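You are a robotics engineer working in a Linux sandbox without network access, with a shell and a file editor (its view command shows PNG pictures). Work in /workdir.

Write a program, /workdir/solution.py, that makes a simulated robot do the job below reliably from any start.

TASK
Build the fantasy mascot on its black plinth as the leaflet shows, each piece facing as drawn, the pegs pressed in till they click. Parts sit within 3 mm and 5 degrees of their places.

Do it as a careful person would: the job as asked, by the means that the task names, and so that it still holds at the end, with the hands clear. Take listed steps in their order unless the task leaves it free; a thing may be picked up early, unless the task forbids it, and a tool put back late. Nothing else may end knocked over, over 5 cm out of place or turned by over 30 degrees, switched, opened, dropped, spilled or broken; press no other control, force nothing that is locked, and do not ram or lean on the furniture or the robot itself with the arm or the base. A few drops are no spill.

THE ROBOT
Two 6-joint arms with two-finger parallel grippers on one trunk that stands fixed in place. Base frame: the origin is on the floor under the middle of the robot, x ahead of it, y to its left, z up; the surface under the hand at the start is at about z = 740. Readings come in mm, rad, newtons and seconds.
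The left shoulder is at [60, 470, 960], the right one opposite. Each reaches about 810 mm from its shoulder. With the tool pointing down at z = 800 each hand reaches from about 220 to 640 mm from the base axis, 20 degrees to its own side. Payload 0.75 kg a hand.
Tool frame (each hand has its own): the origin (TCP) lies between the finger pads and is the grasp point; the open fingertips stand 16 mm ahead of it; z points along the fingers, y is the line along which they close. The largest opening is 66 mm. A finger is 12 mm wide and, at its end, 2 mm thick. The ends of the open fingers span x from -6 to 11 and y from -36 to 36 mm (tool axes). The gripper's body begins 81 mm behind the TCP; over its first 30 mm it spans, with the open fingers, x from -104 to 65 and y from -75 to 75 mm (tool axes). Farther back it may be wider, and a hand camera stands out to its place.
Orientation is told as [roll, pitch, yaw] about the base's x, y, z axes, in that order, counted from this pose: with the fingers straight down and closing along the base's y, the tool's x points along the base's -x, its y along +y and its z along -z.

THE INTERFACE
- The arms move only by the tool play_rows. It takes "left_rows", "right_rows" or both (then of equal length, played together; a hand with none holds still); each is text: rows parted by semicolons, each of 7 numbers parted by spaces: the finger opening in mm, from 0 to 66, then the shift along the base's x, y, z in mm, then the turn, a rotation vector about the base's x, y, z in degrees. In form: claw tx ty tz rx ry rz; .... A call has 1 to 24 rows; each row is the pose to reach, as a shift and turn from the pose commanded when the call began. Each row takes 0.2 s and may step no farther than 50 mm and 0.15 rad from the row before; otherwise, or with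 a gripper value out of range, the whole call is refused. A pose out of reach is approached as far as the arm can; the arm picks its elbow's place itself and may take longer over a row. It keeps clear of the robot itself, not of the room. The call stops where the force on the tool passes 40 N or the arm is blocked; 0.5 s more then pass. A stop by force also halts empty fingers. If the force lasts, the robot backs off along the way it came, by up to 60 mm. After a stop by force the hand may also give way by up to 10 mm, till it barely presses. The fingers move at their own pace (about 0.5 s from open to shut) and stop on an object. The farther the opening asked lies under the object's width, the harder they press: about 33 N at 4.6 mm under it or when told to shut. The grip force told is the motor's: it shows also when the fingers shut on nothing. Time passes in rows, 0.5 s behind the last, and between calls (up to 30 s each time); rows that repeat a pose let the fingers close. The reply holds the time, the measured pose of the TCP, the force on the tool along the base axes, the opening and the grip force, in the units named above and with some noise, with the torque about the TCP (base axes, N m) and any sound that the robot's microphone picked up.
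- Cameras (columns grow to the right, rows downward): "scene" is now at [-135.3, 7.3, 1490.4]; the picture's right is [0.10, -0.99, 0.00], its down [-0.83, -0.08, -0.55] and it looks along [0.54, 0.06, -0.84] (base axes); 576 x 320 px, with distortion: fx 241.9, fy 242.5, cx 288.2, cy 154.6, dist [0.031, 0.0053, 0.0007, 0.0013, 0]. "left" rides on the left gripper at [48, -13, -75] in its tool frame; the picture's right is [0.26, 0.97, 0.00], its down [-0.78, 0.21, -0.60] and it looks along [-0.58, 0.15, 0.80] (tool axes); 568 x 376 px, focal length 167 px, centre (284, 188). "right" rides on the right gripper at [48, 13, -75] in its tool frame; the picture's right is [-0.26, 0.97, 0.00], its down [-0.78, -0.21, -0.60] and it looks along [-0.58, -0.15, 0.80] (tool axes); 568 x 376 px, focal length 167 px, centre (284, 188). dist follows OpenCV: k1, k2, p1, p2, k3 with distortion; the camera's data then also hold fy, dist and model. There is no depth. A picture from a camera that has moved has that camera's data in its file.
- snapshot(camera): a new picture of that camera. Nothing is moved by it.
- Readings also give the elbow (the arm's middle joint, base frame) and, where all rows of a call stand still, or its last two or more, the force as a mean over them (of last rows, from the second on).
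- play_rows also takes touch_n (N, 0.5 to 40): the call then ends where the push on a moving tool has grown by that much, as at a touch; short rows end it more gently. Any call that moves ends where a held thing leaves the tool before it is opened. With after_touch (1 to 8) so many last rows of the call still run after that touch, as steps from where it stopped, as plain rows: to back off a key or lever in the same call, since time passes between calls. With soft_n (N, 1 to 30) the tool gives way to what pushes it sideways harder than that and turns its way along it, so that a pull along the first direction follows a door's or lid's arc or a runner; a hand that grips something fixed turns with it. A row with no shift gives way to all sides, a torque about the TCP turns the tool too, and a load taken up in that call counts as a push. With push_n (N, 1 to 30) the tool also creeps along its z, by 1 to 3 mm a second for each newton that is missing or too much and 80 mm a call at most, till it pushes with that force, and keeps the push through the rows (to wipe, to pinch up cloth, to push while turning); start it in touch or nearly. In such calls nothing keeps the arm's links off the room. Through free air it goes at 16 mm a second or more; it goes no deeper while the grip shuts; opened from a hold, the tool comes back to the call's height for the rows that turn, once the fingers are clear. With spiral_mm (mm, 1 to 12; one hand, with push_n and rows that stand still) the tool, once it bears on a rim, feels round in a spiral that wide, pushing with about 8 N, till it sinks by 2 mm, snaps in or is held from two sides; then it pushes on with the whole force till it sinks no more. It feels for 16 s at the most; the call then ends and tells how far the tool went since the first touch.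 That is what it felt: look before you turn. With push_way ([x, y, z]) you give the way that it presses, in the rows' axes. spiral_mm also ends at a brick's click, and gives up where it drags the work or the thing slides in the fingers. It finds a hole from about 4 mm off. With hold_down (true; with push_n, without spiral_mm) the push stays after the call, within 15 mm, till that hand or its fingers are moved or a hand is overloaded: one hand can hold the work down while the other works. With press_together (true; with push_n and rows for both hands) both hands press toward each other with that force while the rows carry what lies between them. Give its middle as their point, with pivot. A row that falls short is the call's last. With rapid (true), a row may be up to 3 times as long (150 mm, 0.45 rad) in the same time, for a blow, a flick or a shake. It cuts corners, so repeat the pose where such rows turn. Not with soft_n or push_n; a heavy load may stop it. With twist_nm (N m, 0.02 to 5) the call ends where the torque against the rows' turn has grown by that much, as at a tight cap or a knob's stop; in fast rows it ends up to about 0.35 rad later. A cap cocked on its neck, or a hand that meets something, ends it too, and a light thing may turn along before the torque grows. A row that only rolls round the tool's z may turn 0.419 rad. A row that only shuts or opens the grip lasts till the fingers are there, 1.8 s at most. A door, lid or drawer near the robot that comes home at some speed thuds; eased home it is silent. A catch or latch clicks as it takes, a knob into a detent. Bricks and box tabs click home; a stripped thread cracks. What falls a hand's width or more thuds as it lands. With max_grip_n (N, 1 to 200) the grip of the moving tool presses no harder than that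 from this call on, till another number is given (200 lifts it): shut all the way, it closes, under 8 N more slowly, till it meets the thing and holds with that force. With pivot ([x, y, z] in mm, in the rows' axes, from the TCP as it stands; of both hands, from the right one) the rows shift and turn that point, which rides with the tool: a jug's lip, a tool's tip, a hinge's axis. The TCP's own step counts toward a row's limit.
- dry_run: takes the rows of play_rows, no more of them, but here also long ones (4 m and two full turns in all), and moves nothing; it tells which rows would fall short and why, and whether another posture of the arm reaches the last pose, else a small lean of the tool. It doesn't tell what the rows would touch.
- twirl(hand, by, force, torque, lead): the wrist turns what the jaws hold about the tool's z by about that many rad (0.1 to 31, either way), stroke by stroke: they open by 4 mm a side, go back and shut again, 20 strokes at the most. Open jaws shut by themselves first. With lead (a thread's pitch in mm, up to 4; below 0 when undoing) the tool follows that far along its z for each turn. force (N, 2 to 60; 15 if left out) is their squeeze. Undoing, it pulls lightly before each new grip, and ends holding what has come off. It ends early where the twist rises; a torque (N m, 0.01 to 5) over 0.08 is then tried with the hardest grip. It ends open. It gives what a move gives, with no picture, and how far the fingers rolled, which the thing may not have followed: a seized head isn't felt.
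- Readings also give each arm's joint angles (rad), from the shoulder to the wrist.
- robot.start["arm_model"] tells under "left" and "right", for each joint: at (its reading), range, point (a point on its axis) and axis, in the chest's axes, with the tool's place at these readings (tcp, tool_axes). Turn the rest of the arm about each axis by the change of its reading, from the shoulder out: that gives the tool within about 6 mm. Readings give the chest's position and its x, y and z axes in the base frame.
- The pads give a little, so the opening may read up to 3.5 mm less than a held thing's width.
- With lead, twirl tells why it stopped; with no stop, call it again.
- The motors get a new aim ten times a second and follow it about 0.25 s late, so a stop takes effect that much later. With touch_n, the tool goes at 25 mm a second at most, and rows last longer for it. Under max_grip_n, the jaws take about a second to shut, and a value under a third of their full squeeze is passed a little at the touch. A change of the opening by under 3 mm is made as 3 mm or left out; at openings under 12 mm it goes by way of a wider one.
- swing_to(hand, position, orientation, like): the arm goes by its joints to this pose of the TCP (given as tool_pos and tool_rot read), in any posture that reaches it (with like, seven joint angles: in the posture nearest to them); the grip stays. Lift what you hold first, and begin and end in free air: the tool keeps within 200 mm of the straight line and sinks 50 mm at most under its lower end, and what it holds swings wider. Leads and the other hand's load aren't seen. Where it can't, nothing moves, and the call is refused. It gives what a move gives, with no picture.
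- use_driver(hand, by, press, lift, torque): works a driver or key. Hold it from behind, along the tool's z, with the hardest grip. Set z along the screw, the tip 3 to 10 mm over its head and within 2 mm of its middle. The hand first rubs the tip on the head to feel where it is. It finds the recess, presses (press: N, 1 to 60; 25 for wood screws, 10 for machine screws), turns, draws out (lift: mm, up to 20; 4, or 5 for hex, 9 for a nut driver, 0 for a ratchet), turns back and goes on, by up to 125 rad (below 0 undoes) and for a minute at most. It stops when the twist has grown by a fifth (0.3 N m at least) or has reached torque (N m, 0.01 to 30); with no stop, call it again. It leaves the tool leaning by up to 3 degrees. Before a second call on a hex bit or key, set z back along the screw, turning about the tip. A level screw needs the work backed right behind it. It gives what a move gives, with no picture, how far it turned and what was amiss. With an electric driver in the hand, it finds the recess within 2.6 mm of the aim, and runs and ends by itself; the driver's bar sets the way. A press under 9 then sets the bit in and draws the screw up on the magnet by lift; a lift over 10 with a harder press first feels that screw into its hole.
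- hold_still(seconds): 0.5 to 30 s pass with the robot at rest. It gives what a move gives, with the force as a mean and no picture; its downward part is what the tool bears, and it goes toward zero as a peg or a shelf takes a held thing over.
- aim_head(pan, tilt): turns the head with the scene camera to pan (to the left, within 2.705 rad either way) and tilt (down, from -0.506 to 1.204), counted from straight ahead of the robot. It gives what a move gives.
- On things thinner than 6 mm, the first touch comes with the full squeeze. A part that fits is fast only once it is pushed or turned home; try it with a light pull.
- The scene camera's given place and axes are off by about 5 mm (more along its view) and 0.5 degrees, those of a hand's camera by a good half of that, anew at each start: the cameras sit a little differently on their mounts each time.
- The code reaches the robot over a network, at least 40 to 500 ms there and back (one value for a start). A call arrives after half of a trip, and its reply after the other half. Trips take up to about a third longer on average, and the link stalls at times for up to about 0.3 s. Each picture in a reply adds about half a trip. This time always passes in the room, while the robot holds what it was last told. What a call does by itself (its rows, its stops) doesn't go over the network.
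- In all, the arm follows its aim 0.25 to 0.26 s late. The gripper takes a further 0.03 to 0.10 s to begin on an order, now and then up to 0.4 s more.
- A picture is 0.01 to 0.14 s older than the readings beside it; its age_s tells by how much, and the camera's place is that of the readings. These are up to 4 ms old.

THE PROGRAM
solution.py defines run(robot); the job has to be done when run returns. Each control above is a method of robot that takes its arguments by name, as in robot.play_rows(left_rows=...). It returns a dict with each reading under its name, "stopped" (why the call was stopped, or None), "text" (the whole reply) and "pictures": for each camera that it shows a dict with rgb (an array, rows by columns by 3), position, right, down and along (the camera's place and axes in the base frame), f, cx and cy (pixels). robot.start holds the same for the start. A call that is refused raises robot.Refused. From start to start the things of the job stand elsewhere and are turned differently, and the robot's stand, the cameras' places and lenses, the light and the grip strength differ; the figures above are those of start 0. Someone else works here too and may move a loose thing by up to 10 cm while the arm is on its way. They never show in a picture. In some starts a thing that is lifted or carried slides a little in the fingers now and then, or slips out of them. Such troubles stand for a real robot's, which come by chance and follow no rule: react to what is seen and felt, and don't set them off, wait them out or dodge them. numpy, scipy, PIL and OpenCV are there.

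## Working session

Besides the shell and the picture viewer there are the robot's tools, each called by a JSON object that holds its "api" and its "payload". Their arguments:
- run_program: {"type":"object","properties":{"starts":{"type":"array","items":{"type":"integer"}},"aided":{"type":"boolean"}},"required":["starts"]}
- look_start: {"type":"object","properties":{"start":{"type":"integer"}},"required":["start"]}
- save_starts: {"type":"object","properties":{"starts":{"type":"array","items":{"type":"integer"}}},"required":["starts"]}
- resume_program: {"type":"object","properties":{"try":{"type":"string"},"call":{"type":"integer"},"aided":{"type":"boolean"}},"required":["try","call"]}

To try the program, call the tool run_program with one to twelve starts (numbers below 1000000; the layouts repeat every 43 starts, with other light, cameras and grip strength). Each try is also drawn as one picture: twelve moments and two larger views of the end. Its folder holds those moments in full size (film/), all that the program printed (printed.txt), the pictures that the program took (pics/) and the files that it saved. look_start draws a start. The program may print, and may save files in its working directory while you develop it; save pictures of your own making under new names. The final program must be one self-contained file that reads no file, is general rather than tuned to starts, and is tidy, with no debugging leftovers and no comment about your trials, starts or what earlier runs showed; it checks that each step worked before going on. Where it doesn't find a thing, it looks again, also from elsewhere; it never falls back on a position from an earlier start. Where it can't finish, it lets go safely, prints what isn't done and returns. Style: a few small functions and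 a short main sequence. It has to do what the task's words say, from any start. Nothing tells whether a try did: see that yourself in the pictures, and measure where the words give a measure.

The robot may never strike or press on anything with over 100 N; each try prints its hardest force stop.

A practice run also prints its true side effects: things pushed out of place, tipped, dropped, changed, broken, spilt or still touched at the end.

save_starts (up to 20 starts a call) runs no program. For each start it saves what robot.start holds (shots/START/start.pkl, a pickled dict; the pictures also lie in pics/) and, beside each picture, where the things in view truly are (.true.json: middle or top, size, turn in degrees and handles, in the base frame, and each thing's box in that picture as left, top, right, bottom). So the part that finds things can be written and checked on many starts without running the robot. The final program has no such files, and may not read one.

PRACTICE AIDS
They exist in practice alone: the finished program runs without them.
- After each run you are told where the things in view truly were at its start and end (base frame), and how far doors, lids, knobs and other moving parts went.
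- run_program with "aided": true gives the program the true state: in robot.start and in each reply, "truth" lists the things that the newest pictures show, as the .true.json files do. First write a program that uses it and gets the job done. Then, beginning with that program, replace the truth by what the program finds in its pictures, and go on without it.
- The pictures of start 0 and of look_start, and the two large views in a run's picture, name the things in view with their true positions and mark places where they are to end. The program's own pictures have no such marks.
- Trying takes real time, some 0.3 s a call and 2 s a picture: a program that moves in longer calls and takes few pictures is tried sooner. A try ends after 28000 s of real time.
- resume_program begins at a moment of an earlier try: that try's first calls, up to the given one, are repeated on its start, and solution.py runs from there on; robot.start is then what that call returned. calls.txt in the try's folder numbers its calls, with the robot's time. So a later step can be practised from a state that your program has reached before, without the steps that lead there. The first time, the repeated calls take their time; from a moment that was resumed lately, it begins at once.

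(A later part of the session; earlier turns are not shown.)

```bash
cd /workdir && for r in runs/039* runs/04*; do [ -f $r/say.txt ] && grep -h -A3 -E "  shut " $r/say.txt | grep -E "shut|match|TROUBLE" | awk -v r=$r '{printf "%s", (/shut/ ? "\n" substr(r,6) " " : " | "); print_line=substr($0,1,110); gsub(/ +/," ",print_line); printf "%s", print_line}'; done | grep -v "^$" | grep -v spine | cut -c1-200 | awk 'NR%1==0' | head -150
```

```text
039_start0 [289 39] shut hind leg 31.6 [34.605] | [291 40] match hind leg [0.13] [3349.] [-0.4 -0.1 -0.5] mm [-0.1 -4.6 -2.3] deg
039_start0 [311 41] shut hind leg 15.7 [17.13] | [315 42] match hind leg [0.193] [6206.] [ 1.3 -0.5 -0.6] mm [-1. -2.2 0.6] deg
039_start0 [389 57] shut front leg 28.3 [28.982] | [390 57] match front leg [0.105] [4658.] [0. 0.4 0.2] mm [ 0.6 -0.2 0.7] deg
039_start0 [412 59] shut front leg 21.3 [22.276] | [415 60] match front leg [0.13] [6449.] [-0.4 -0.2 0.3] mm [-0.4 0.5 0.8] deg
039_start0 [484 66] shut front leg 12.6 [13.701] | [484 66] match front leg [0.258] [2908.] [-0.7 -0.7 -0.5] mm [-1.5 1. 0.9] deg
039_start0 [517 71] shut hind leg 33.9 [35.052] | [519 72] match hind leg [0.185] [15905.] [ 0. -0.2 0.2] mm [-0.1 2. 0.3] deg
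039_start0 [545 75] shut hind leg 37.8 [40.591] | [548 75] match hind leg [0.14] [9820.] [ 0.3 0.2 -0.3] mm [-0.1 -0.4 -0.1] deg
039_start0 [642 92] shut front leg 14.6 [15.952] | [643 92] match front leg [0.13] [4394.] [ 0.3 -0. 0.2] mm [ 0.3 -0.4 0.6] deg
039_start0 [661 95] shut front leg 21.0 [22.276] | [665 96] match front leg [0.272] [4035.] [-0.5 0.5 1.6] mm [-0.2 0.2 -1.1] deg
039_start0 [755 108] shut front leg 6.7 [8.] | [755 108] match front leg [0.165] [1422.] [ 0.3 -0.2 -0.5] mm [-0.1 0.4 -0. ] deg
039_start0 [781 111] shut body 57.7 [57.032] | [783 114] match body [0.125] [38687.] [-0.2 0.1 -0. ] mm [ 0.2 0.1 -0. ] deg
039_start0 [1318 221] shut tail 16.2 [17.237] | [1320 221] match tail [0.279] [3719.] [-1.2 -0.6 0.9] mm [ 0.9 1.1 -0.3] deg
039_start0 [1347 226] shut tail 13.7 [14.942] | [1350 226] match tail [0.219] [2906.] [ 0.1 0.3 -0.6] mm [0.6 0.3 0.2] deg
039_start0 [1420 238] shut flame 25.8 [26.973] | [1421 239] match flame [0.253] [2076.] [ 0.5 -2. 0.6] mm [-1.1 -0.3 -0.2] deg
039_start0 [1444 242] shut flame 15.1 [15.363] | [1447 242] match flame [0.272] [1798.] [0.8 0.3 0.4] mm [ 0.3 -0.3 1.2] deg
039_start0 [1517 247] shut neck 40.6 [40.662] | [1518 247] match neck [0.146] [4154.] [-0.9 -0.1 -0. ] mm [-0.4 0.4 0. ] deg
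039_start0 [1545 251] shut neck 6.7 [21.275] | [1548 251] TROUBLE 803 the fingers missed the neck ['fill', 'place', 'bring', 'hand_over', 'take_hold']
039_start0 [1582 254] shut neck 19.9 [21.275] | [1585 254] match neck [0.153] [7625.] [-1.1 -0.3 -1.4] mm [0.4 2.3 0.3] deg
039_start0 [1664 263] shut head 48.2 [48.728] | [1666 263] match head [0.143] [12367.] [ 0.3 0.1 -0.1] mm [ 0.2 -0.1 0.3] deg
039_start0 [1769 274] shut right horn 10.4 [11.562] | [1771 274] match right horn [0.185] [1278.] [ 0.8 1.1 -0.4] mm [-0.4 1. -0.1] deg
039_start0 [1812 277] shut left horn 10.1 [11.374] | [1814 277] match left horn [0.098] [1227.] [-0.4 1.3 -0.1] mm [ 1.4 0.2 -2.1] deg
039_start0 [1890 282] shut left horn 7.3 [8.244] | [1890 282] match left horn [0.159] [575.] [ 0.1 0.3 -0.4] mm [-0.3 -3.2 3.1] deg
039_start0 [1921 286] shut left ear 4.8 [5.5] | [1923 286] match left ear [0.47] [66.] [-0.7 1.1 -0.1] mm [-4.7 0.2 1.5] deg | [1923 287] wide match [0.835] [143. 155.] [-1.3 1.4 -8.5] mm [ -7.6 -25.3
039_start0 [1950 290] shut left ear 6.4 [6.223] | [1953 290] match left ear [0.486] [1406.] [-1. 0.9 0.5] mm [1.7 7.8 0.9] deg | [1953 291] wide match [0.524] [1278. 1345.] [-0.9 1.3 0.8] mm [2.3 8.1 
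039_start0 [2014 297] shut right ear 4.8 [5.5] | [2016 297] match right ear [0.361] [57.] [-0.3 -0.3 0.4] mm [ 1.5 4.8 -0.9] deg | [2016 298] wide match [0.575] [139. 171.] [ 2.2 0.3 -5. ] mm [ 8. -4.
039_start0 [2039 299] shut right ear 7.0 [7.738] | [2042 300] match right ear [0.429] [1277.] [-0.2 0.7 -0.5] mm [ 2.1 -0.2 -0.9] deg | [2042 300] wide match [0.374] [1282. 1283.] [-0.2 1. -0.6] mm [ 
039_start0 [2105 314] shut left wing 50.7 [52.762] | [2107 315] match left wing [0.144] [14575.] [ 0.1 -0.1 0.2] mm [-0.6 0.3 -1.3] deg
039_start0 [2129 318] shut left wing 7.0 [8.257] | [2132 320] match left wing [0.229] [16578.] [-0.8 -0.2 0.7] mm [-0.1 -0.2 0.3] deg
039_start32 [245 44] shut hind leg 38.1 [39.835] | [247 44] match hind leg [0.114] [10708.] [-0.8 0.2 -0.8] mm [0.3 0.4 0.6] deg
039_start32 [269 46] shut hind leg 5.4 [19.062] | [272 46] TROUBLE 188 the fingers missed the hind leg ['fill', 'place', 'bring', 'hand_over', 'take_hold']
039_start32 [302 48] shut hind leg 17.9 [19.062] | [304 48] match hind leg [0.145] [11972.] [-1.1 -1.7 -0.6] mm [-1.8 0.5 -0.5] deg
039_start32 [371 60] shut front leg 14.7 [16.016] | [373 60] match front leg [0.127] [3613.] [ 1. -0.7 0.2] mm [ 0.7 -1.3 -1.6] deg
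039_start32 [396 61] shut front leg 22.4 [22.504] | [399 61] match front leg [0.151] [8216.] [0.3 0.7 0.3] mm [-0.3 -0.2 -0.4] deg
039_start32 [462 70] shut hind leg 38.4 [39.835] | [464 70] match hind leg [0.107] [5460.] [ 0.6 -0.1 -0.4] mm [ 0.9 -1.2 0.2] deg
039_start32 [488 72] shut hind leg 17.9 [19.89] | [491 72] match hind leg [0.115] [7674.] [ 1.1 2.3 -0.3] mm [ 2.1 -0.6 -0.2] deg
039_start32 [544 78] shut front leg 28.2 [29.317] | [546 78] match front leg [0.165] [2927.] [-0. 0.1 0.5] mm [ 0.2 1. -0.6] deg
039_start32 [564 80] shut front leg 16.6 [17.333] | [567 80] match front leg [0.2] [2461.] [ 0.7 0.4 -1.1] mm [0.6 0.2 0.2] deg
039_start32 [632 97] shut body 57.9 [57.795] | [634 98] match body [0.573] [28257.] [-0.1 0.2 0.6] mm [-0.2 -0.8 0.3] deg | [634 102] wide match [0.537] [28185. 28291.] [-0.2 0. 0.4] mm [ 0.1 -0.7 0.2
039_start32 [1984 518] shut tail 15.0 [16.571] | [1986 518] match tail [0.682] [1733.] [ 2.4 3.2 -2.5] mm [ 4.3 -2.5 -0.6] deg | [1986 518] wide match [0.659] [1714. 1715.] [ 2.3 2.9 -3.1] mm [ 4.5 -2
039_start32 [2008 521] shut tail 13.1 [15.766] | [2011 521] match tail [0.222] [4529.] [ 0.2 -0.3 -1.5] mm [-0.7 -0.5 -0.3] deg
039_start32 [2101 545] shut flame 24.6 [26.605] | [2103 545] match flame [0.136] [2002.] [ 0.7 -1.2 -1.2] mm [ 1.3 -4.8 4.4] deg
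039_start32 [2130 548] shut flame 16.6 [14.998] | [2133 548] match flame [0.612] [2118.] [-3.9 0.3 -3.3] mm [-0.1 -0.6 1.8] deg | [2133 549] wide match [0.195] [2056. 2061.] [-4.4 -0. -4.8] mm [-1.2 -
039_start32 [2151 551] shut flame 25.0 [26.573] | [2153 551] match flame [0.294] [3150.] [0.2 0.1 0.4] mm [ 1.5 -0.3 -0.1] deg
039_start32 [2249 561] shut flame 12.8 [13.879] | [2249 561] match flame [0.197] [1468.] [-0.8 0.3 0.8] mm [ 0.8 1.8 -1.2] deg
039_start32 [2274 562] shut neck 22.1 [23.627] | [2276 562] match neck [0.218] [3005.] [-0.4 0.2 -0. ] mm [-0.4 0.1 1.3] deg | [2287 564] TROUBLE 1134 the neck or its seat is not to be seen ['fill', '
039_start32 [2400 581] shut neck 21.4 [23.486] | [2402 582] match neck [0.52] [1785.] [2.4 1.9 1.4] mm [ 2.3 -4.5 2. ] deg | [2402 582] wide match [0.492] [1798. 1934.] [2.5 1.8 1.6] mm [ 2.5 -4.5 1. 
039_start32 [2487 596] shut neck 21.4 [22.939] | [2487 596] match neck [0.187] [2842.] [ 1.1 -1.5 -0.2] mm [-2.3 -1.5 -1.8] deg
039_start32 [2517 597] shut head 49.0 [48.728] | [2519 597] match head [0.147] [12166.] [ 0.8 0.2 -0.2] mm [ 0. -0.4 0.1] deg
039_start32 [2635 607] shut right horn 0.0 [11.528] | [2638 607] TROUBLE 1326 the fingers missed the right horn ['fill', 'place', 'fetch', 'pick', 'take_hold'] | [2653 609] match right horn [0.116] [1
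039_start32 [2667 610] shut right horn 10.6 [11.547] | [2668 610] match right horn [0.183] [1112.] [ 0. 2.4 -0.2] mm [ 3.5 0.4 -14.2] deg
039_start32 [2725 615] shut right horn 9.9 [10.116] | [2725 616] match right horn [0.617] [1268.] [ 0.8 -0.6 0.3] mm [-3.2 2.5 -6.3] deg | [2725 616] wide match [0.388] [1248. 1282.] [ 1.3 -0.5 0.5] m
039_start32 [2761 618] shut right horn 8.0 [9.108] | [2761 618] match right horn [0.241] [1578.] [ 0.3 -0.1 -1.1] mm [-0.2 -0.2 0.4] deg
039_start32 [2789 619] shut right horn 6.7 [7.147] | [2789 620] match right horn [0.356] [1656.] [ 0.6 -0.9 0.2] mm [-2.8 1.5 -0. ] deg
039_start32 [2815 621] shut right horn 9.3 [10.766] | [2815 621] match right horn [0.108] [871.] [ 0.6 0.2 -1.7] mm [1.4 0.8 2.6] deg
039_start32 [2840 623] shut left horn 10.6 [11.599] | [2841 623] match left horn [0.1] [1370.] [-0.5 0.6 0.6] mm [-1. 1.7 0.5] deg
039_start32 [2861 625] shut left horn 7.7 [8.481] | [2864 625] match left horn [0.266] [1428.] [-0.5 -0.6 -0.2] mm [-2. -1.1 0.9] deg
039_start32 [2938 633] shut left ear 4.8 [5.5] | [2939 633] match left ear [0.115] [2524.] [-1.5 -0.1 -0. ] mm [-0.5 0.7 -0.5] deg
039_start32 [2966 635] shut left ear 6.4 [6.223] | [2968 635] match left ear [0.401] [1945.] [ 0.9 1.2 -1. ] mm [ 0.2 -1.2 0.1] deg | [2968 636] wide match [0.572] [1891. 1918.] [ 1. 3.2 -0.5] mm [ 0.
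039_start32 [3036 642] shut right ear 4.8 [5.5] | [3037 643] match right ear [0.293] [381.] [ 1.1 -0.2 -1.5] mm [ 0.3 -0.2 3.3] deg
039_start32 [3053 644] shut right ear 7.0 [7.738] | [3056 644] match right ear [0.702] [1307.] [-0.4 -1.9 -1.2] mm [-0.3 0.7 1.6] deg | [3056 645] wide match [0.768] [1311. 1307.] [-0.5 -2.1 -1. ] mm 
039_start32 [3127 662] shut left wing 49.6 [52.503] | [3128 663] match left wing [0.368] [4667.] [ 3.8 -1.5 2.2] mm [-1.4 -3.8 -1.8] deg
039_start32 [3164 672] shut left wing 12.5 [8.232] | [3167 672] TROUBLE 1657 the fingers missed the left wing ['fill', 'place', 'bring', 'hand_over', 'take_hold']
039_start32 [3210 679] shut left wing 12.2 [8.232] | [3213 679] match left wing [0.979] [10695.] [ 2.4 1.9 -3.4] mm [-0.5 -1.5 -1.6] deg | [3213 682] wide match [0.875] [8617. 8752.] [-9.8 -0.4 0.4] m
039_start32 [3416 731] shut left wing 0.0 [48.153] | [3419 731] TROUBLE 1765 the fingers missed the left wing ['fill', 'press_again', 'press_anew', 'take_hold'] | [3436 733] match body [0.115] [7321.]
039_start32 [3469 739] shut left wing 0.0 [49.446] | [3472 739] TROUBLE 1790 the fingers missed the left wing ['fill', 'press_again', 'press_anew', 'take_hold'] | [3489 741] match body [0.119] [7434.]
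039_start32 [3637 767] shut right wing 5.8 [6.25] | [3638 767] match right wing [0.298] [757.] [-0.4 -2.1 3.6] mm [-0.8 -0.4 0.6] deg
039_start32 [3668 772] shut right wing 8.0 [7.51] | [3671 772] match right wing [0.866] [3727.] [-2.6 -3.1 -0.5] mm [-5.7 2. -4.1] deg | [3671 774] wide match [0.837] [1950. 2569.] [-9.9 0.9 6.4] mm [
039_start32 [3696 777] shut right wing 0.0 [5.902] | [3699 777] TROUBLE 1964 the fingers missed the right wing ['fill', 'place', 'bring', 'hand_over', 'take_hold']
039_start32 [3733 781] shut right wing 0.0 [5.902] | [3736 781] TROUBLE 1980 the fingers missed the right wing ['fill', 'place', 'bring', 'hand_over', 'take_hold']
039_start32 [3766 785] shut right wing 0.0 [5.902] | [3768 785] TROUBLE 1995 the fingers missed the right wing ['fill', 'place', 'bring', 'hand_over', 'take_hold']
039_start32 [3798 789] shut right wing 0.0 [5.902] | [3800 789] TROUBLE 2009 the fingers missed the right wing ['fill', 'place', 'bring', 'hand_over', 'take_hold']
039_start32 [3830 794] shut right wing 0.0 [5.902] | [3833 794] TROUBLE 2022 the fingers missed the right wing ['fill', 'place', 'bring', 'hand_over', 'take_hold']
039_start32 [3862 798] shut right wing 0.0 [5.902] | [3865 798] TROUBLE 2035 the fingers missed the right wing ['fill', 'place', 'bring', 'hand_over', 'take_hold']
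039_start32 [3896 803] shut right wing 0.0 [5.902] | [3899 803] TROUBLE 2051 the fingers missed the right wing ['fill', 'place', 'bring', 'hand_over', 'take_hold']
039_start32 [3928 807] shut right wing 0.0 [5.902] | [3930 807] TROUBLE 2065 the fingers missed the right wing ['fill', 'place', 'bring', 'hand_over', 'take_hold']
039_start32 [3959 811] shut right wing 0.0 [5.902] | [3962 811] TROUBLE 2079 the fingers missed the right wing ['fill', 'place', 'bring', 'hand_over', 'take_hold']
039_start32 [3992 817] shut right wing 0.0 [5.902] | [3995 817] TROUBLE 2094 the fingers missed the right wing ['fill', 'place', 'bring', 'hand_over', 'take_hold']
039_start32 [4022 821] shut right wing 0.0 [5.902] | [4024 821] TROUBLE 2106 the fingers missed the right wing ['fill', 'place', 'bring', 'hand_over', 'take_hold']
040_start0 [281 40] shut hind leg 31.6 [34.605] | [283 40] match hind leg [0.133] [3345.] [-0.8 0.2 -0.5] mm [ 0.6 -3.9 -2.3] deg
040_start0 [307 42] shut hind leg 15.4 [17.13] | [310 42] match hind leg [0.149] [6245.] [ 0.7 0.5 -1.1] mm [0.9 0.1 0.2] deg
040_start0 [382 55] shut front leg 28.3 [28.982] | [384 55] match front leg [0.107] [4675.] [-0.1 0.2 0.2] mm [ 0.4 -0.8 0.6] deg
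040_start0 [408 57] shut front leg 21.0 [22.276] | [411 57] match front leg [0.128] [6461.] [-0.1 -0.5 1.3] mm [0.2 0.5 0.5] deg
040_start0 [492 62] shut front leg 12.9 [13.701] | [492 62] match front leg [0.222] [2477.] [-1.2 -0. -0.6] mm [1.2 1.2 0.3] deg
040_start0 [522 67] shut hind leg 33.9 [35.052] | [524 68] match hind leg [0.183] [16649.] [ 0. -0.4 0.2] mm [-0.1 1.4 0.1] deg
040_start0 [551 70] shut hind leg 38.6 [40.591] | [554 70] match hind leg [0.14] [10122.] [-0.4 -0. 0.1] mm [ 0.1 -0.2 0.2] deg
040_start0 [648 84] shut front leg 14.0 [16.033] | [650 84] match front leg [0.121] [3439.] [1.1 0.3 0.2] mm [ -0.4 -1.8 -12.1] deg
040_start0 [672 86] shut front leg 21.3 [22.532] | [675 87] match front leg [0.147] [8387.] [0.2 0.1 1.2] mm [ 0.5 -0.1 -0. ] deg
040_start0 [738 92] shut front leg 6.7 [8.] | [738 92] match front leg [0.211] [341.] [ 0.8 -1.1 -3.1] mm [-1.2 -1. -2. ] deg
040_start0 [773 94] shut body 57.7 [57.032] | [774 96] match body [0.127] [38061.] [0.2 0.3 0.4] mm [-0.5 -0.2 0. ] deg
040_start0 [1111 118] shut body 57.7 [57.673]
040_start19 [329 52] shut front leg 22.2 [23.142] | [330 52] match front leg [0.149] [4337.] [ 0.7 0.4 -0.3] mm [ 0.4 -1.2 -0.3] deg
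040_start19 [393 60] shut front leg 14.7 [16.256] | [393 60] match front leg [0.298] [3433.] [ 0.2 -0.4 -0.9] mm [ 0.8 -0.1 -2.6] deg
040_start19 [428 66] shut hind leg 0.0 [34.828] | [431 66] TROUBLE 265 the fingers missed the hind leg ['fill', 'place', 'fetch', 'pick', 'take_hold'] | [445 66] match hind leg [0.946] [4587.] [0.3 4.
040_start19 [628 88] shut hind leg 36.3 [39.678] | [630 88] match hind leg [0.153] [7055.] [ 2.4 0.3 -1.1] mm [ 0.4 -4.1 -2.8] deg
040_start19 [800 107] shut hind leg 31.5 [34.605] | [802 107] match hind leg [0.221] [3158.] [ 0.1 -1.7 1.4] mm [-0.4 -7.1 -1.6] deg
040_start19 [822 110] shut hind leg 38.7 [40.591] | [825 110] match hind leg [0.223] [6701.] [-0.2 3. -2.3] mm [-0.5 0.3 0.3] deg
040_start19 [898 126] shut front leg 22.2 [23.076] | [900 126] match front leg [0.138] [5284.] [ 1.4 -0.1 -0. ] mm [ 0.3 -1.8 2.3] deg
040_start19 [968 133] shut front leg 13.8 [14.997] | [968 133] match front leg [0.315] [2559.] [ 0.8 -0.8 -0.4] mm [ 0. -0.2 1.4] deg
041_start12 [394 73] shut hind leg 49.7 [32.444] | [397 73] TROUBLE 208 the fingers missed the hind leg ['run', 'fetch', 'pick', 'take_hold'] | [413 73] match hind leg [0.151] [5424.] [-0.2 0.3 0.5] m
041_start12 [436 78] shut hind leg 49.7 [32.444] | [438 78] TROUBLE 225 the fingers missed the hind leg ['run', 'fetch', 'pick', 'take_hold'] | [454 79] match hind leg [0.137] [4494.] [-0.2 0.6 0.2] m
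041_start12 [470 84] shut hind leg 49.7 [32.444] | [473 84] TROUBLE 242 the fingers missed the hind leg ['run', 'fetch', 'pick', 'take_hold'] | [488 85] match hind leg [0.14] [4387.] [-0.1 0.7 0.7] mm
041_start12 [510 90] shut hind leg 49.7 [32.444] | [513 90] TROUBLE 260 the fingers missed the hind leg ['run', 'fetch', 'pick', 'take_hold'] | [529 91] match hind leg [0.137] [4754.] [0. 0. 0.3] mm [
041_start17 [456 67] shut tail 14.8 [16.158] | [458 67] match tail [0.253] [5671.] [-1. 0.6 -0.3] mm [-1.4 1.3 -4.2] deg
041_start17 [530 83] shut left wing 0.0 [51.411] | [534 83] TROUBLE 257 the fingers missed the left wing ['run', 'fetch', 'pick', 'take_hold'] | [554 83] match left wing [0.665] [9675.] [ 7.8 -1.5 -7.
041_start17 [581 91] shut left wing 0.0 [51.411] | [585 91] TROUBLE 276 the fingers missed the left wing ['run', 'fetch', 'pick', 'take_hold'] | [602 92] match left wing [0.124] [12012.] [ 5.6 0.7 -1.
041_start17 [626 97] shut left wing 0.0 [51.411] | [630 97] TROUBLE 295 the fingers missed the left wing ['run', 'fetch', 'pick', 'take_hold'] | [648 98] match left wing [0.448] [12435.] [11.8 -0.1 -2
041_start17 [674 105] shut left wing 48.1 [51.411] | [676 105] match left wing [0.126] [10621.] [ 0.1 0.2 -0.6] mm [ 0.3 -0.2 -0.4] deg
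041_start21 [265 42] shut left ear 4.8 [5.5] | [267 42] match left ear [0.117] [2840.] [-0.9 -0.1 0.3] mm [ 0.8 1.9 -1.6] deg
041_start21 [331 53] shut tail 12.9 [14.817] | [333 54] match tail [0.306] [5328.] [-0.9 -2.1 0.7] mm [-3.9 2.5 -4.3] deg
041_start21 [520 80] shut right wing 6.0 [7.] | [521 80] match right wing [0.714] [177.] [-0.6 1.3 -0.5] mm [ 2.5 1.3 -0.2] deg | [521 81] wide match [0.568] [138. 188.] [3.4 2.3 3.8] mm [ 0.8 -3. 7.4
041_start5 [330 57] shut left horn 7.3 [8.787] | [332 57] match left horn [0.203] [1533.] [2.2 1.3 0.1] mm [ 2.1 -2.8 -11.5] deg
041_start5 [368 67] shut right wing 51.2 [52.06] | [384 68] match right wing [0.138] [12172.] [ 0.3 0.5 -0.6] mm [ 0.5 -0.6 -0.2] deg
041_start5 [439 81] shut right horn 10.5 [11.732] | [440 81] match right horn [0.116] [1368.] [-1.7 -0.7 0.4] mm [ 1.5 4.2 -2.3] deg
043_start43 [303 48] shut right wing 5.9 [7.] | [305 48] match right wing [0.077] [3952.] [-0.8 1.9 1.4] mm [-10.9 -0.7 -2.9] deg
043_start43 [336 56] shut front leg 27.5 [29.046] | [338 56] match front leg [0.164] [5326.] [0.2 0.1 0.6] mm [0.9 1. 0.1] deg
043_start43 [360 58] shut front leg 14.3 [14.759] | [362 58] match front leg [0.228] [3756.] [ 0. 0.9 -1.2] mm [ 1.3 0.7 -0.8] deg
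043_start43 [465 65] shut front leg 11.1 [13.701] | [465 65] match front leg [0.566] [2711.] [-4.6 -1. 0.5] mm [-1.9 2.7 -1. ] deg | [465 66] wide match [0.747] [3378. 2987.] [-13.3 -1.6 -2.1] mm [-1.
043_start43 [496 69] shut hind leg 32.9 [34.605] | [497 69] match hind leg [0.154] [6833.] [0.2 0.1 1.2] mm [ 0.1 1.5 -0.5] deg
043_start43 [519 71] shut hind leg 15.4 [17.13] | [522 71] match hind leg [0.185] [6800.] [-1.7 0.2 -0.9] mm [ 1. -0.4 -0.1] deg
043_start43 [660 100] shut tail 34.0 [17.237] | [662 100] TROUBLE 429 the fingers missed the tail ['fill', 'place', 'fetch', 'set_aside', 'pick', 'take_hold'] | [676 101] match tail [0.22] [3173.] [-0
043_start43 [700 111] shut tail 16.2 [17.237] | [701 111] match tail [0.248] [2986.] [-1.7 -2.2 2. ] mm [1.2 2.1 4.3] deg
043_start43 [1048 271] shut front leg 14.3 [16.033] | [1050 271] match front leg [0.185] [3414.] [0.5 0.1 0.3] mm [-0.6 -0.9 0.8] deg
043_start43 [1067 274] shut front leg 21.6 [22.532] | [1070 274] match front leg [0.189] [8054.] [-0.6 2.6 -0.4] mm [ 0.7 0.1 -0.5] deg
043_start43 [1457 299] shut body 56.7 [57.032] | [1459 301] match body [0.198] [25993.] [0.6 0.2 0.6] mm [-0.4 -0. 0. ] deg
043_start48 [369 51] shut hind leg 32.5 [34.55] | [371 51] match hind leg [0.204] [3060.] [-1.1 -0.4 0.2] mm [ 0.1 -4.8 0.7] deg
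043_start48 [393 53] shut hind leg 16.5 [16.959] | [396 53] match hind leg [0.193] [6098.] [-0.4 -1. -2.1] mm [-2.7 -0.7 1.5] deg
043_start48 [468 60] shut front leg 22.3 [23.479] | [470 60] match front leg [0.105] [4692.] [-0.7 -0.5 0.3] mm [-0.1 0.1 -0.1] deg
043_start48 [547 65] shut front leg 12.5 [14.784] | [547 65] match front leg [0.17] [4613.] [-1.3 1.2 0.6] mm [-0.2 1.6 -0.9] deg
043_start48 [593 70] shut front leg 21.8 [23.142] | [595 70] match front leg [0.237] [1867.] [ 1.6 0.2 -0.8] mm [ 0.6 -1. 0.1] deg
043_start48 [683 85] shut hind leg 37.4 [39.437] | [685 86] match hind leg [0.098] [4323.] [-0.1 -0.9 -0.2] mm [ 0.6 1.6 -0.8] deg
043_start48 [717 87] shut hind leg 16.8 [17.349] | [721 88] match hind leg [0.144] [8079.] [-1.8 0.5 -0.6] mm [0.1 0.2 0.3] deg
043_start48 [750 88] shut hind leg 38.0 [40.764] | [754 89] match hind leg [0.14] [8389.] [ 0.7 -1.4 -1.4] mm [ 0.1 -1.3 -0.4] deg
043_start48 [882 112] shut body 57.1 [56.9] | [884 114] match body [0.165] [30682.] [ 0.1 -0.9 -0.1] mm [-0. -0.2 -0. ] deg
043_start48 [923 121] shut body 57.7 [57.782] | [925 125] match body [0.223] [9673.] [-0.8 0.6 0.3] mm [ 0.3 -0.1 0.1] deg
043_start48 [3185 348] shut tail 15.4 [16.822] | [3187 348] match tail [0.373] [1626.] [-0.3 1.8 -1.8] mm [-1. 0.6 -8.6] deg
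043_start48 [3268 358] shut flame 26.4 [27.345] | [3270 358] match flame [0.293] [2220.] [ 0.4 -1.4 0.8] mm [ 0.6 0.4 -0.1] deg
043_start48 [3292 359] shut flame 27.8 [14.649] | [3296 359] TROUBLE 1958 the fingers missed the flame ['fill', 'place', 'bring', 'hand_over', 'take_hold']
043_start48 [3344 360] shut flame 13.9 [14.649] | [3348 360] match flame [0.266] [1676.] [-1.7 -0.8 0.6] mm [-0.3 -0. -1.9] deg
043_start48 [3385 362] shut flame 8.4 [10.742] | [3389 362] match flame [0.342] [3774.] [-0.5 -0.1 -2.5] mm [-0.4 -1.9 3.3] deg
043_start48 [4349 536] shut flame 0.0 [27.494] | [4353 536] TROUBLE 2559 the fingers missed the flame ['fill', 'place', 'fetch', 'pick', 'take_hold'] | [4371 538] match flame [1.366] [2295.] [ 0.4 -1.
043_start48 [4460 588] shut flame 26.4 [27.327] | [4462 588] match flame [0.169] [2377.] [ 0.5 -0.5 0.3] mm [-0.3 -0.7 -2. ] deg
043_start48 [4490 589] shut flame 13.9 [14.649] | [4494 590] match flame [0.282] [1950.] [-0.8 -1. 1.2] mm [-0.8 -0.1 -1.7] deg
043_start48 [4525 591] shut flame 9.3 [10.742] | [4528 592] match flame [0.327] [3500.] [-0.1 0.7 0. ] mm [0.7 0.3 0.7] deg
043_start48 [4608 596] shut neck 39.1 [40.381] | [4610 596] match neck [0.168] [3368.] [ 0.2 0.9 -0.8] mm [ 0.6 -0.7 -0.3] deg
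043_start48 [4639 598] shut neck 20.3 [21.673] | [4642 599] match neck [0.199] [7228.] [ 1.5 -1.3 -0.5] mm [ 0.3 -0.5 -0.1] deg
043_start48 [4722 607] shut head 51.0 [53.256] | [4724 607] match head [0.335] [6653.] [-0.1 0.6 -1.1] mm [-0.5 0.1 0.4] deg
043_start48 [4962 676] shut left horn 10.4 [11.52] | [4964 676] match left horn [0.121] [935.] [-1. -0.1 1.1] mm [ 0. 2.4 -0.1] deg
043_start48 [4995 680] shut left horn 8.7 [9.604] | [4998 680] match left horn [0.189] [1753.] [-0.4 0.6 1. ] mm [-0.1 -0.5 1.5] deg
043_start48 [5099 717] shut right wing 47.8 [52.06] | [5116 718] match right wing [0.157] [13279.] [ 0.4 -0.5 0. ] mm [ 3.3 -1.9 5.1] deg
043_start48 [5238 746] shut right horn 10.4 [11.732] | [5240 746] match right horn [0.116] [874.] [-1.2 -1.3 0.6] mm [ 1.2 3.1 -0.2] deg
```

```bash
cd /workdir && cat src/f_arm.py src/g_world.py; cat dev.py | head -150
```

```text
# ---------------------------------------------------------------- moving the arms


class Trouble(Exception):
    """A step did not work out."""


class Stopped(Trouble):
    """A move was cut short."""


class Arm:
    """One arm. Readings and aims are the motors' angles; q, tool and camera are the calibrated ones."""

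    def __init__(self, world, name):
        self.world, self.name, self.side = world, name, SIDES[name]
        (self.offset, self.mount, self.trim), self.base = np.zeros((3, 6)), pose()
        self.claw, self.other, self.astray = 66., None, True
        self.load, self.grip, self.grasp = None, None, None
        self.note(world.robot.start)
        self.aim = self.reading

    def note(self, reply):
        self.reading = np.delete(reply[self.name + '_joint angles'], 2)
        self.opening, self.force = reply[self.name + '_opening'], np.array(reply[self.name + '_ft_force'])
        R = Rotation.from_euler('xyz', reply[self.name + '_tool_rot']).as_matrix() @ DOWN
        self.note_pose(pose(R, reply[self.name + '_tool_pos']))

    def note_pose(self, T):
        """Takes the joint angles from the tool's pose, which is read more finely."""
        finer = joints_for(self.side, T)
        if np.abs(finer - self.reading).max() < .1:
            self.reading = finer
        if self.load:
            self.load.T = self.tool @ self.grip

    @property
    def q(self):
        return self.reading + self.offset

    @property
    def tool(self):
        return self.pose_at(self.q)

    @property
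    def lens(self):
        return lens(self.side) @ step_pose(self.mount)

    def pose_at(self, q):
        return self.base @ chain(self.side, q)[0]

    def joints_for(self, T):
        return joints_for(self.side, inv(self.base) @ T)

    def rows(self, aims):
        here, poses = chain(self.side, self.aim)[0], chain(self.side, aims)[0]
        turns = np.degrees(turn_of(poses[:, :3, :3] @ here[:3, :3].T))
        rows = np.c_[np.full(len(aims), self.claw), poses[:, :3, 3] - here[:3, 3], turns]
        return ';'.join(' '.join('%.3f' % value for value in row) for row in rows)

    def resync(self):
        """Commands the pose that the arm is in, so that its aim is known again."""
        self.aim, self.astray = resting_aim(self, self.q), True
        T = chain(self.side, self.aim)[0]
        angles = Rotation.from_matrix(T[:3, :3] @ DOWN).as_euler('xyz')
        with suppress(Trouble):
            reply = self.world.call('swing_to', hand=self.name, position=T[:3, 3].tolist(),
                                    orientation=angles.tolist(), like=np.insert(self.aim, 2, 0).tolist())
            self.astray = bool(cut_short(reply))


def row_steps(side, way, pace=1.):
    """Aims along a way in joint space, one for each row."""
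    fine = np.vstack([np.linspace(a, b, 40, endpoint=False) for a, b in zip(way, way[1:])] + [way[-1]])
    T = chain(side, fine)[0]
    cost = np.max([norm(np.diff(T[:, :3, 3], axis=0)) / 45, np.abs(np.diff(fine, axis=0)).max(1) / .3,
                   norm(turn_of(T[1:, :3, :3] @ np.swapaxes(T[:-1, :3, :3], 1, 2))) / .135], 0)
    cost = np.r_[0, np.cumsum(cost / pace + 1e-9)]
    marks = np.linspace(0, cost[-1], int(cost[-1]) + 2)[1:]
    return np.stack([np.interp(marks, cost, column) for column in fine.T], 1)


def cut_short(reply):
    return reply['stopped'] or 'out of reach' in reply['text']


def play(aims, rest=1, **options):
    """Plays a list of aims for each given arm and returns the last reply."""
    count = max(len(a) for a in aims.values()) + rest
    aims = {arm: np.array(a)[np.minimum(np.arange(count), len(a) - 1)] for arm, a in aims.items()}
    world = next(iter(aims)).world
    for i in range(0, count, 24):
        rows = {arm.name + '_rows': arm.rows(a[i:i + 24]) for arm, a in aims.items()}
        reply = world.call('play_rows', **rows, **options)
        for arm, a in aims.items():
            arm.aim = a[i:i + 24][-1]
        if cut_short(reply):
            say('CUT', [line for line in reply['text'].split('\n') if 'row' in line])  # DEV
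            for arm in world.arms:
                arm.resync()
            break
    return reply
# ---------------------------------------------------------------- what is where

TABLE, DECK = 740., 762.
# Sections of a finger: z, x from, x to, y from, y to (y counts from half the opening).
FINGER = np.array([[16, -2, 10, 0, 2], [0, -4.5, 12, 1, 8.5], [-38, -16, 20, 6, 22], [-47, -20, 23, 7, 25.5],
                   [-57, -22, 25, 7.5, 25.5], [-62, -20, 20, 8, 30], [-75, -20, 20, 8, 30]])
FINGER_Z = np.array([15, 12.5, 9.5, 6, 2, -3, -9, -16, -24, -33, -43, -53, -66])
# The rest of a hand as balls: x, y, z, radius.
PALM = np.array([[0, y, -92, 26] for y in range(-57, 58, 19)] + [[46, y, -90, 22] for y in (-13, 13)]
                + [[-35, 0, -115, 26], [-55, 0, -112, 26], [0, 0, -130, 38], [0, 0, -165, 38], [0, 0, -200, 38]]
                + [[x, y, z, 19] for x in (-68, -88) for y in (-9, 9) for z in (-97, -117)], float)


def finger_section(z):
    return [np.interp(-z, -FINGER[:, 0], column) for column in FINGER.T[1:]]


def finger_balls():
    x0, x1, y0, y1 = finger_section(FINGER_Z)
    r = (y1 - y0) / 2
    return np.vstack([np.c_[x0 + r + (x1 - x0 - 2 * r) * k, y0 + r, FINGER_Z, r] for k in np.linspace(0, 1, 3)])


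def hand_balls(opening):
    """Balls that fill a hand, in the tool's frame, for one opening or many."""
    fingers = finger_balls() + np.multiply.outer(opening, [[0, .5, 0, 0]])
    return np.concatenate([fingers, fingers * [1, -1, 1, 1], np.broadcast_to(PALM, np.shape(opening) + PALM.shape)], -2)


def hand_solids(opening):
    """Corners of the convex blocks that a hand hides things behind."""
    levels = (17, 11, 5, -2, -12, -24, -38, -47, -57, -75)
    sections = []
    for z in levels:
        x0, x1, y0, y1 = finger_section(z)
        rim = (17 - z) / 25
        sections.append(box((x0 - rim, x1 + rim), np.array([y0 - rim / 2, y1 + rim]) + opening / 2, [z]))
    slices = [np.vstack(pair) * [1, side, 1] for pair in zip(sections, sections[1:]) for side in (1, -1)]
    return slices + [box((-22, 22), (-77, 77), (-72, -112)), box((-106, -20), (-28, 28), (-80, -135)),
                     box((-35, 35), (-35, 35), (-112, -220)), box((22, 67), (-30, 30), (-72, -110))]


class Thing:
    def __init__(self, kind, T):
        self.kind, self.T, self.seated = kind, T, False

    def points(self, step=2.):
        return apply(self.T, cloud(self.kind, step)[0])

    @property
    def middle(self):
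        points = self.points(4.)
        return (points.min(0) + points.max(0)) / 2


class World:
    """The arms, the pieces with the plinth first, and the outlines of the racks and of the leaflet."""

    def __init__(self, robot):
        self.robot, self.clicks = robot, 0
        left, right = self.arms = [Arm(self, name) for name in SIDES]
        left.other, right.other = right, left
        self.things, self.racks, self.leaflet, self.clutter = [], [], None, np.zeros((0, 3))
        self.greys = {name: [] for name in ('scene', *SIDES)}
        self.extent = np.array([[400., -300], [450, 300]])

    def call(self, control, **arguments):
        """Works one of the robot's controls, and takes note of the readings and the sounds."""
        try:
            reply = getattr(self.robot, control)(**arguments)
        except self.robot.Refused as refusal:
            raise Trouble('a move was refused') from refusal
        self.clicks += str(reply.get('heard')).count('snap')
        for arm in self.arms:
            arm.note(reply)
        return reply

    def widen(self, places):
        """Takes note that the table reaches to these places."""
        places = np.r_[self.extent, places[:, :2]]
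        self.extent = np.array([places.min(0), places.max(0)])

    @property
    def plinth(self):
        return self.things[0]

    def decks(self):
        """Corners of the tops of the plinth and of the racks."""
        return self.racks + [apply(thing.T, [[-105, -55, 0], [105, -55, 0], [105, 55, 0], [-105, 55, 0]])
                             for thing in self.things[:1]]

    def blocks(self):
        """The plinth and the racks as the planes round them."""
        return [planes_of(np.r_[top, top - 100 * UP]) for top in self.decks()]
import glob,pickle,sys,time,os
for _f in sorted(glob.glob(os.environ.get('SRC','/workdir/src')+'/[a-y]_*.py')): exec(compile(open(_f).read(),_f,'exec'))
def show(im,f='a'): cv2.imwrite(f'/workdir/v/{f}.png',np.ascontiguousarray(np.clip(im,0,255).astype(np.uint8)[...,::-1]))
def sheet(ims,n):
    ims=list(ims); ims+=[ims[0]*0]*(-len(ims)%n); return np.vstack([np.hstack(ims[i:i+n]) for i in range(0,len(ims),n)])
def crop(im,c,r,out):
    s=out/(2*r); M=np.array([[s,0,out/2-s*c[0]],[0,s,out/2-s*c[1]]]); return cv2.warpAffine(im,M,(out,out),flags=cv2.INTER_CUBIC)
np.set_printoptions(precision=3,suppress=True,linewidth=170)
LOG=[];MOVES=[];VIEWS=[]
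def say(*a):
    with open('say.txt','a') as f: print('[%.0f %.0f]'%(CLOCK[0],time.process_time()),*a,file=f)
CLOCK=[0,0]
def note_move(arm,way,still): MOVES.append((arm.name,np.array(way),arm.aim,arm.q,arm.offset,arm.trim,still,arm.load and arm.load.kind,CLOCK[0]))
_snapshot=snapshot
def snapshot(world,name):
    v=_snapshot(world,name);v.call=CLOCK[1];VIEWS.append(v);del VIEWS[:-40];return v
class Spy:
    def __init__(s,r): s.r=r;s.start=r.start;s.Refused=r.Refused
    def __getattr__(s,n):
        def call(**k):
            o=getattr(s.r,n)(**k);CLOCK[1]+=1
            if 't' in o: CLOCK[0]=o['t']
            odd=[l for l in o.get('text','').split('\n') if l and not l.startswith(('t:','left_','right_','chest','stops so far','head pan','left joints','right joints'))]
            odd=[l for l in odd if n!='snapshot' or 'heard' in l]
            if odd and n!='dry_run': say('   TEXT',CLOCK[1],n,odd)
            return o
        return call
def dump(obj,name):
    w=obj[0];r=w.robot;w.robot=None
    import io
    class P(pickle.Pickler):
        def persistent_id(s,o): return o.__name__ if isinstance(o,type) and globals().get(o.__name__) is o and o.__module__==__name__ else None
    with open(name,'wb') as f: P(f).dump(obj)
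    w.robot=r
class OldS(tuple):
    def __new__(c,*a): return Sighting(a[0],*a[-2:])
class OldG(tuple):
    def __new__(c,*a): return Grasps(*(a+(0*a[0][:,0,:3],))[:6])
def undump(name):
    class U(pickle.Unpickler):
        def persistent_load(s,n): return {'Sighting':OldS,'Grasps':OldG}.get(n) or globals()[n]
    o=U(open(name,'rb')).load();w=o[0]
    if not hasattr(w,'extent'):
        w.extent=np.array([[400.,-300],[450,300]]);w.widen(np.vstack(w.decks()+[t.middle for t in w.things]));w.clicks=0
        for a in w.arms: a.world=w
    for a in w.arms:
        if not hasattr(a,'base'): a.base=pose()
    return o
NAME={'front leg':'front leg','big hind leg':'hind leg','ruffed neck':'neck','curved tail':'tail','tail flame':'flame','back spine':'spine','mascot head':'head','mascot body':'body','mascot plinth':'plinth'}
def describe(t):
    p=cloud(t.kind,2.)[0];c=apply(t.T,(p.min(0)+p.max(0))/2)
    return '%s %s yaw %.0f tilt %.0f low %.1f'%(t.kind,c.round(1),np.degrees(np.arctan2(t.T[1,0],t.T[0,0])),np.degrees(np.arccos(np.clip(t.T[2,2],-1,1))),t.points()[:,2].min())
def overlay(v,t,size=200,pad=1.):
    v.hook=lambda L:(L['image'],L['expected']*(.5+.5*L['free'][...,None]));o=compare(v,v.front([t]),cloud(t.kind,v.step(t,.6)),inv(v.C)@t.T,1,t.kind!='plinth');v.hook=None
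    if o is None: return [np.zeros((size,size,3),np.uint8)]*2
    h,w=o[0].shape[:2];return [crop(np.clip(a*1.3,0,255).astype(np.uint8),(w/2,h/2),max(h,w)/2*pad,size) for a in o[:2]]
def change(A,B):
    d=step_of(inv(A)@B);return '%s mm %s deg'%(d[:3].round(1),np.degrees(d[3:]).round(1))
def ncalls(run): return int([l for l in open(f'/workdir/runs/{run}/calls.txt') if l.strip()][-1].split()[0].strip(':.'))
def revive(path,robot):
    w=undump(path)[0];w.robot=Spy(robot)
    for a in w.arms: a.astray=False;a.note(robot.start)
    return w
def shots(views,things,name,size=260):
    ims=[]
    for v in views:
        ims.append(cv2.resize(v.image,(size*568//376,size)))
        for t in things: ims+=overlay(v,t,size)
    n=len(ims)//len(views);im=np.vstack([np.hstack(ims[i:i+n]) for i in range(0,len(ims),n)]);cv2.imwrite(name+'.png',np.ascontiguousarray(im[...,::-1]))
def topmap(w,s=1.):
    im=np.full((int(560*s),int(1300*s),3),200,np.uint8)
    P=lambda p:np.stack([(650-p[...,1])*s,(720-p[...,0])*s],-1).astype(np.int32)
    for d in w.decks(): cv2.fillConvexPoly(im,P(d),(150,130,100))
    cv2.polylines(im,[P(leaflet_corners(w.leaflet)[[0,1,5,4]])],True,(0,0,0))
    pts=np.vstack([t.points(1.) for t in w.things]);col=np.vstack([cloud(t.kind,1.)[2] for t in w.things]);o=np.argsort(pts[:,2])
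    u=P(pts[o]);ok=(u>=0).all(1)&(u<im.shape[1::-1]).all(1);im[u[ok,1],u[ok,0]]=col[o][ok]
    u=P(w.clutter);ok=(u>=0).all(1)&(u<im.shape[1::-1]).all(1);im[u[ok,1],u[ok,0]]=(255,0,0)
    return im
def tell(g): return 'cost %.1f at %s z %s y %s w %.0f p %.0f wedge %.2f'%(g.cost[0],apply(g.G[0],np.array([4,0,10.])).round(0),g.G[0,:3,2].round(2),g.G[0,:3,1].round(2),g.width[0],g.passage[0],g.wedge[0])
def report(w,thing,seat,missing):
    hosts=hosts_of(w,seat);keep=[t.T for t in [thing]+hosts]
    r=fit([[thing],hosts],both_views(w),[(2,.05),(2,.01)],(1.4,1,1,.7,.7))
    say('SEATED' if missing>=0 else 'NO SNAP %d'%missing,seat.kind,r.misfit,r.pixels,change(goal_of(w,seat),thing.T),(inv(hosts[0].T)@thing.T)[:3,3].round(1))
    for t,T in zip([thing]+hosts,keep): t.T=T
def underside(w,arm):
    t=arm.load;n=3000
    R=spin(2,RANDOM.uniform(-3.2,3.2,n))@turn(RANDOM.normal(size=(n,3))*(.3 if t.kind in('body','head') else 1))@arm.tool[:3,:3]
    T=pose(R,[400,60*arm.side,1040]);q=joints_for(arm.side,T);down=-(T@arm.grip)[:,:3,2]
    best=q[np.argmax(np.minimum(slack(q),.2)*10+down@[0,-arm.side*.8,0])]
    make_room(w,arm,best);travel(w,arm,best,still=True);o=arm.other;old=[];out=[]
    for k in range(4):
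        q,sight=viewpoints(Obstacles(w,[],[arm]),o,apply(t.T,joint_of(t.kind)),(100,150),-1.3,30000)
        c=-4*sight@t.T[:3,2]+sum(5*np.maximum(.5-norm(sight-s),0) for s in old);i=np.argmin(c);old.append(sight[i])
        travel(w,o,q[i],still=True);V=both_views(w);fit_load(arm,V);out.append((V,t.T))
    dump((w,out),'under_%s.pkl'%t.kind);travel(w,o,home(o))
def trouble_dump(w,e):
    import traceback
    say('TROUBLE',CLOCK[1],e,[f.name for f in traceback.extract_tb(e.__traceback__)]);dump((w,MOVES[-40:],VIEWS[-14:]),'trouble_%d.pkl'%CLOCK[1])
_fill,_clear_site,_hardest=fill,clear_site,hardest
def hardest(w,seats):
    try: return _hardest(w,seats)
    except StopIteration: return seats[0]
def clear_site(w):
    dump((w,),'survey.pkl');say('FOUND',len(w.things)-1,w.extent.ravel());_clear_site(w)
def fill(w,seat):
    try: return seat.host!='plinth' and not any(t.seated and t.kind==seat.host for t in w.things) or seat.kind=='body' and len(assembly(w))<5 or _fill(w,seat)
    except Trouble as e: say('GAVE UP',e);print(e);clear_hands(w);return True
    finally: dump((w,),'ck%d_%d.pkl'%(len(assembly(w))-1,CLOCK[1]))
def full(robot):
    try: run(Spy(robot))
    finally:
        if VIEWS: dump((VIEWS[-1].world,MOVES,VIEWS),'state.pkl')
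def dots(v,things,colour=(0,255,0)):
    im=np.clip(v.level(1)*1.3,0,255).astype(np.uint8).copy()
    for t in things:
        uv,z=v.project(t.points(3.)[::3]);u=uv.round().astype(int);ok=(z>10)&(u>=0).all(1)&(u<im.shape[1::-1]).all(1);im[u[ok,1],u[ok,0]]=colour
    return im
def short(robot):
    w=World(Spy(robot))
    try:
        survey(w);clear_site(w)
    finally: dump((w,),'site.pkl')
```

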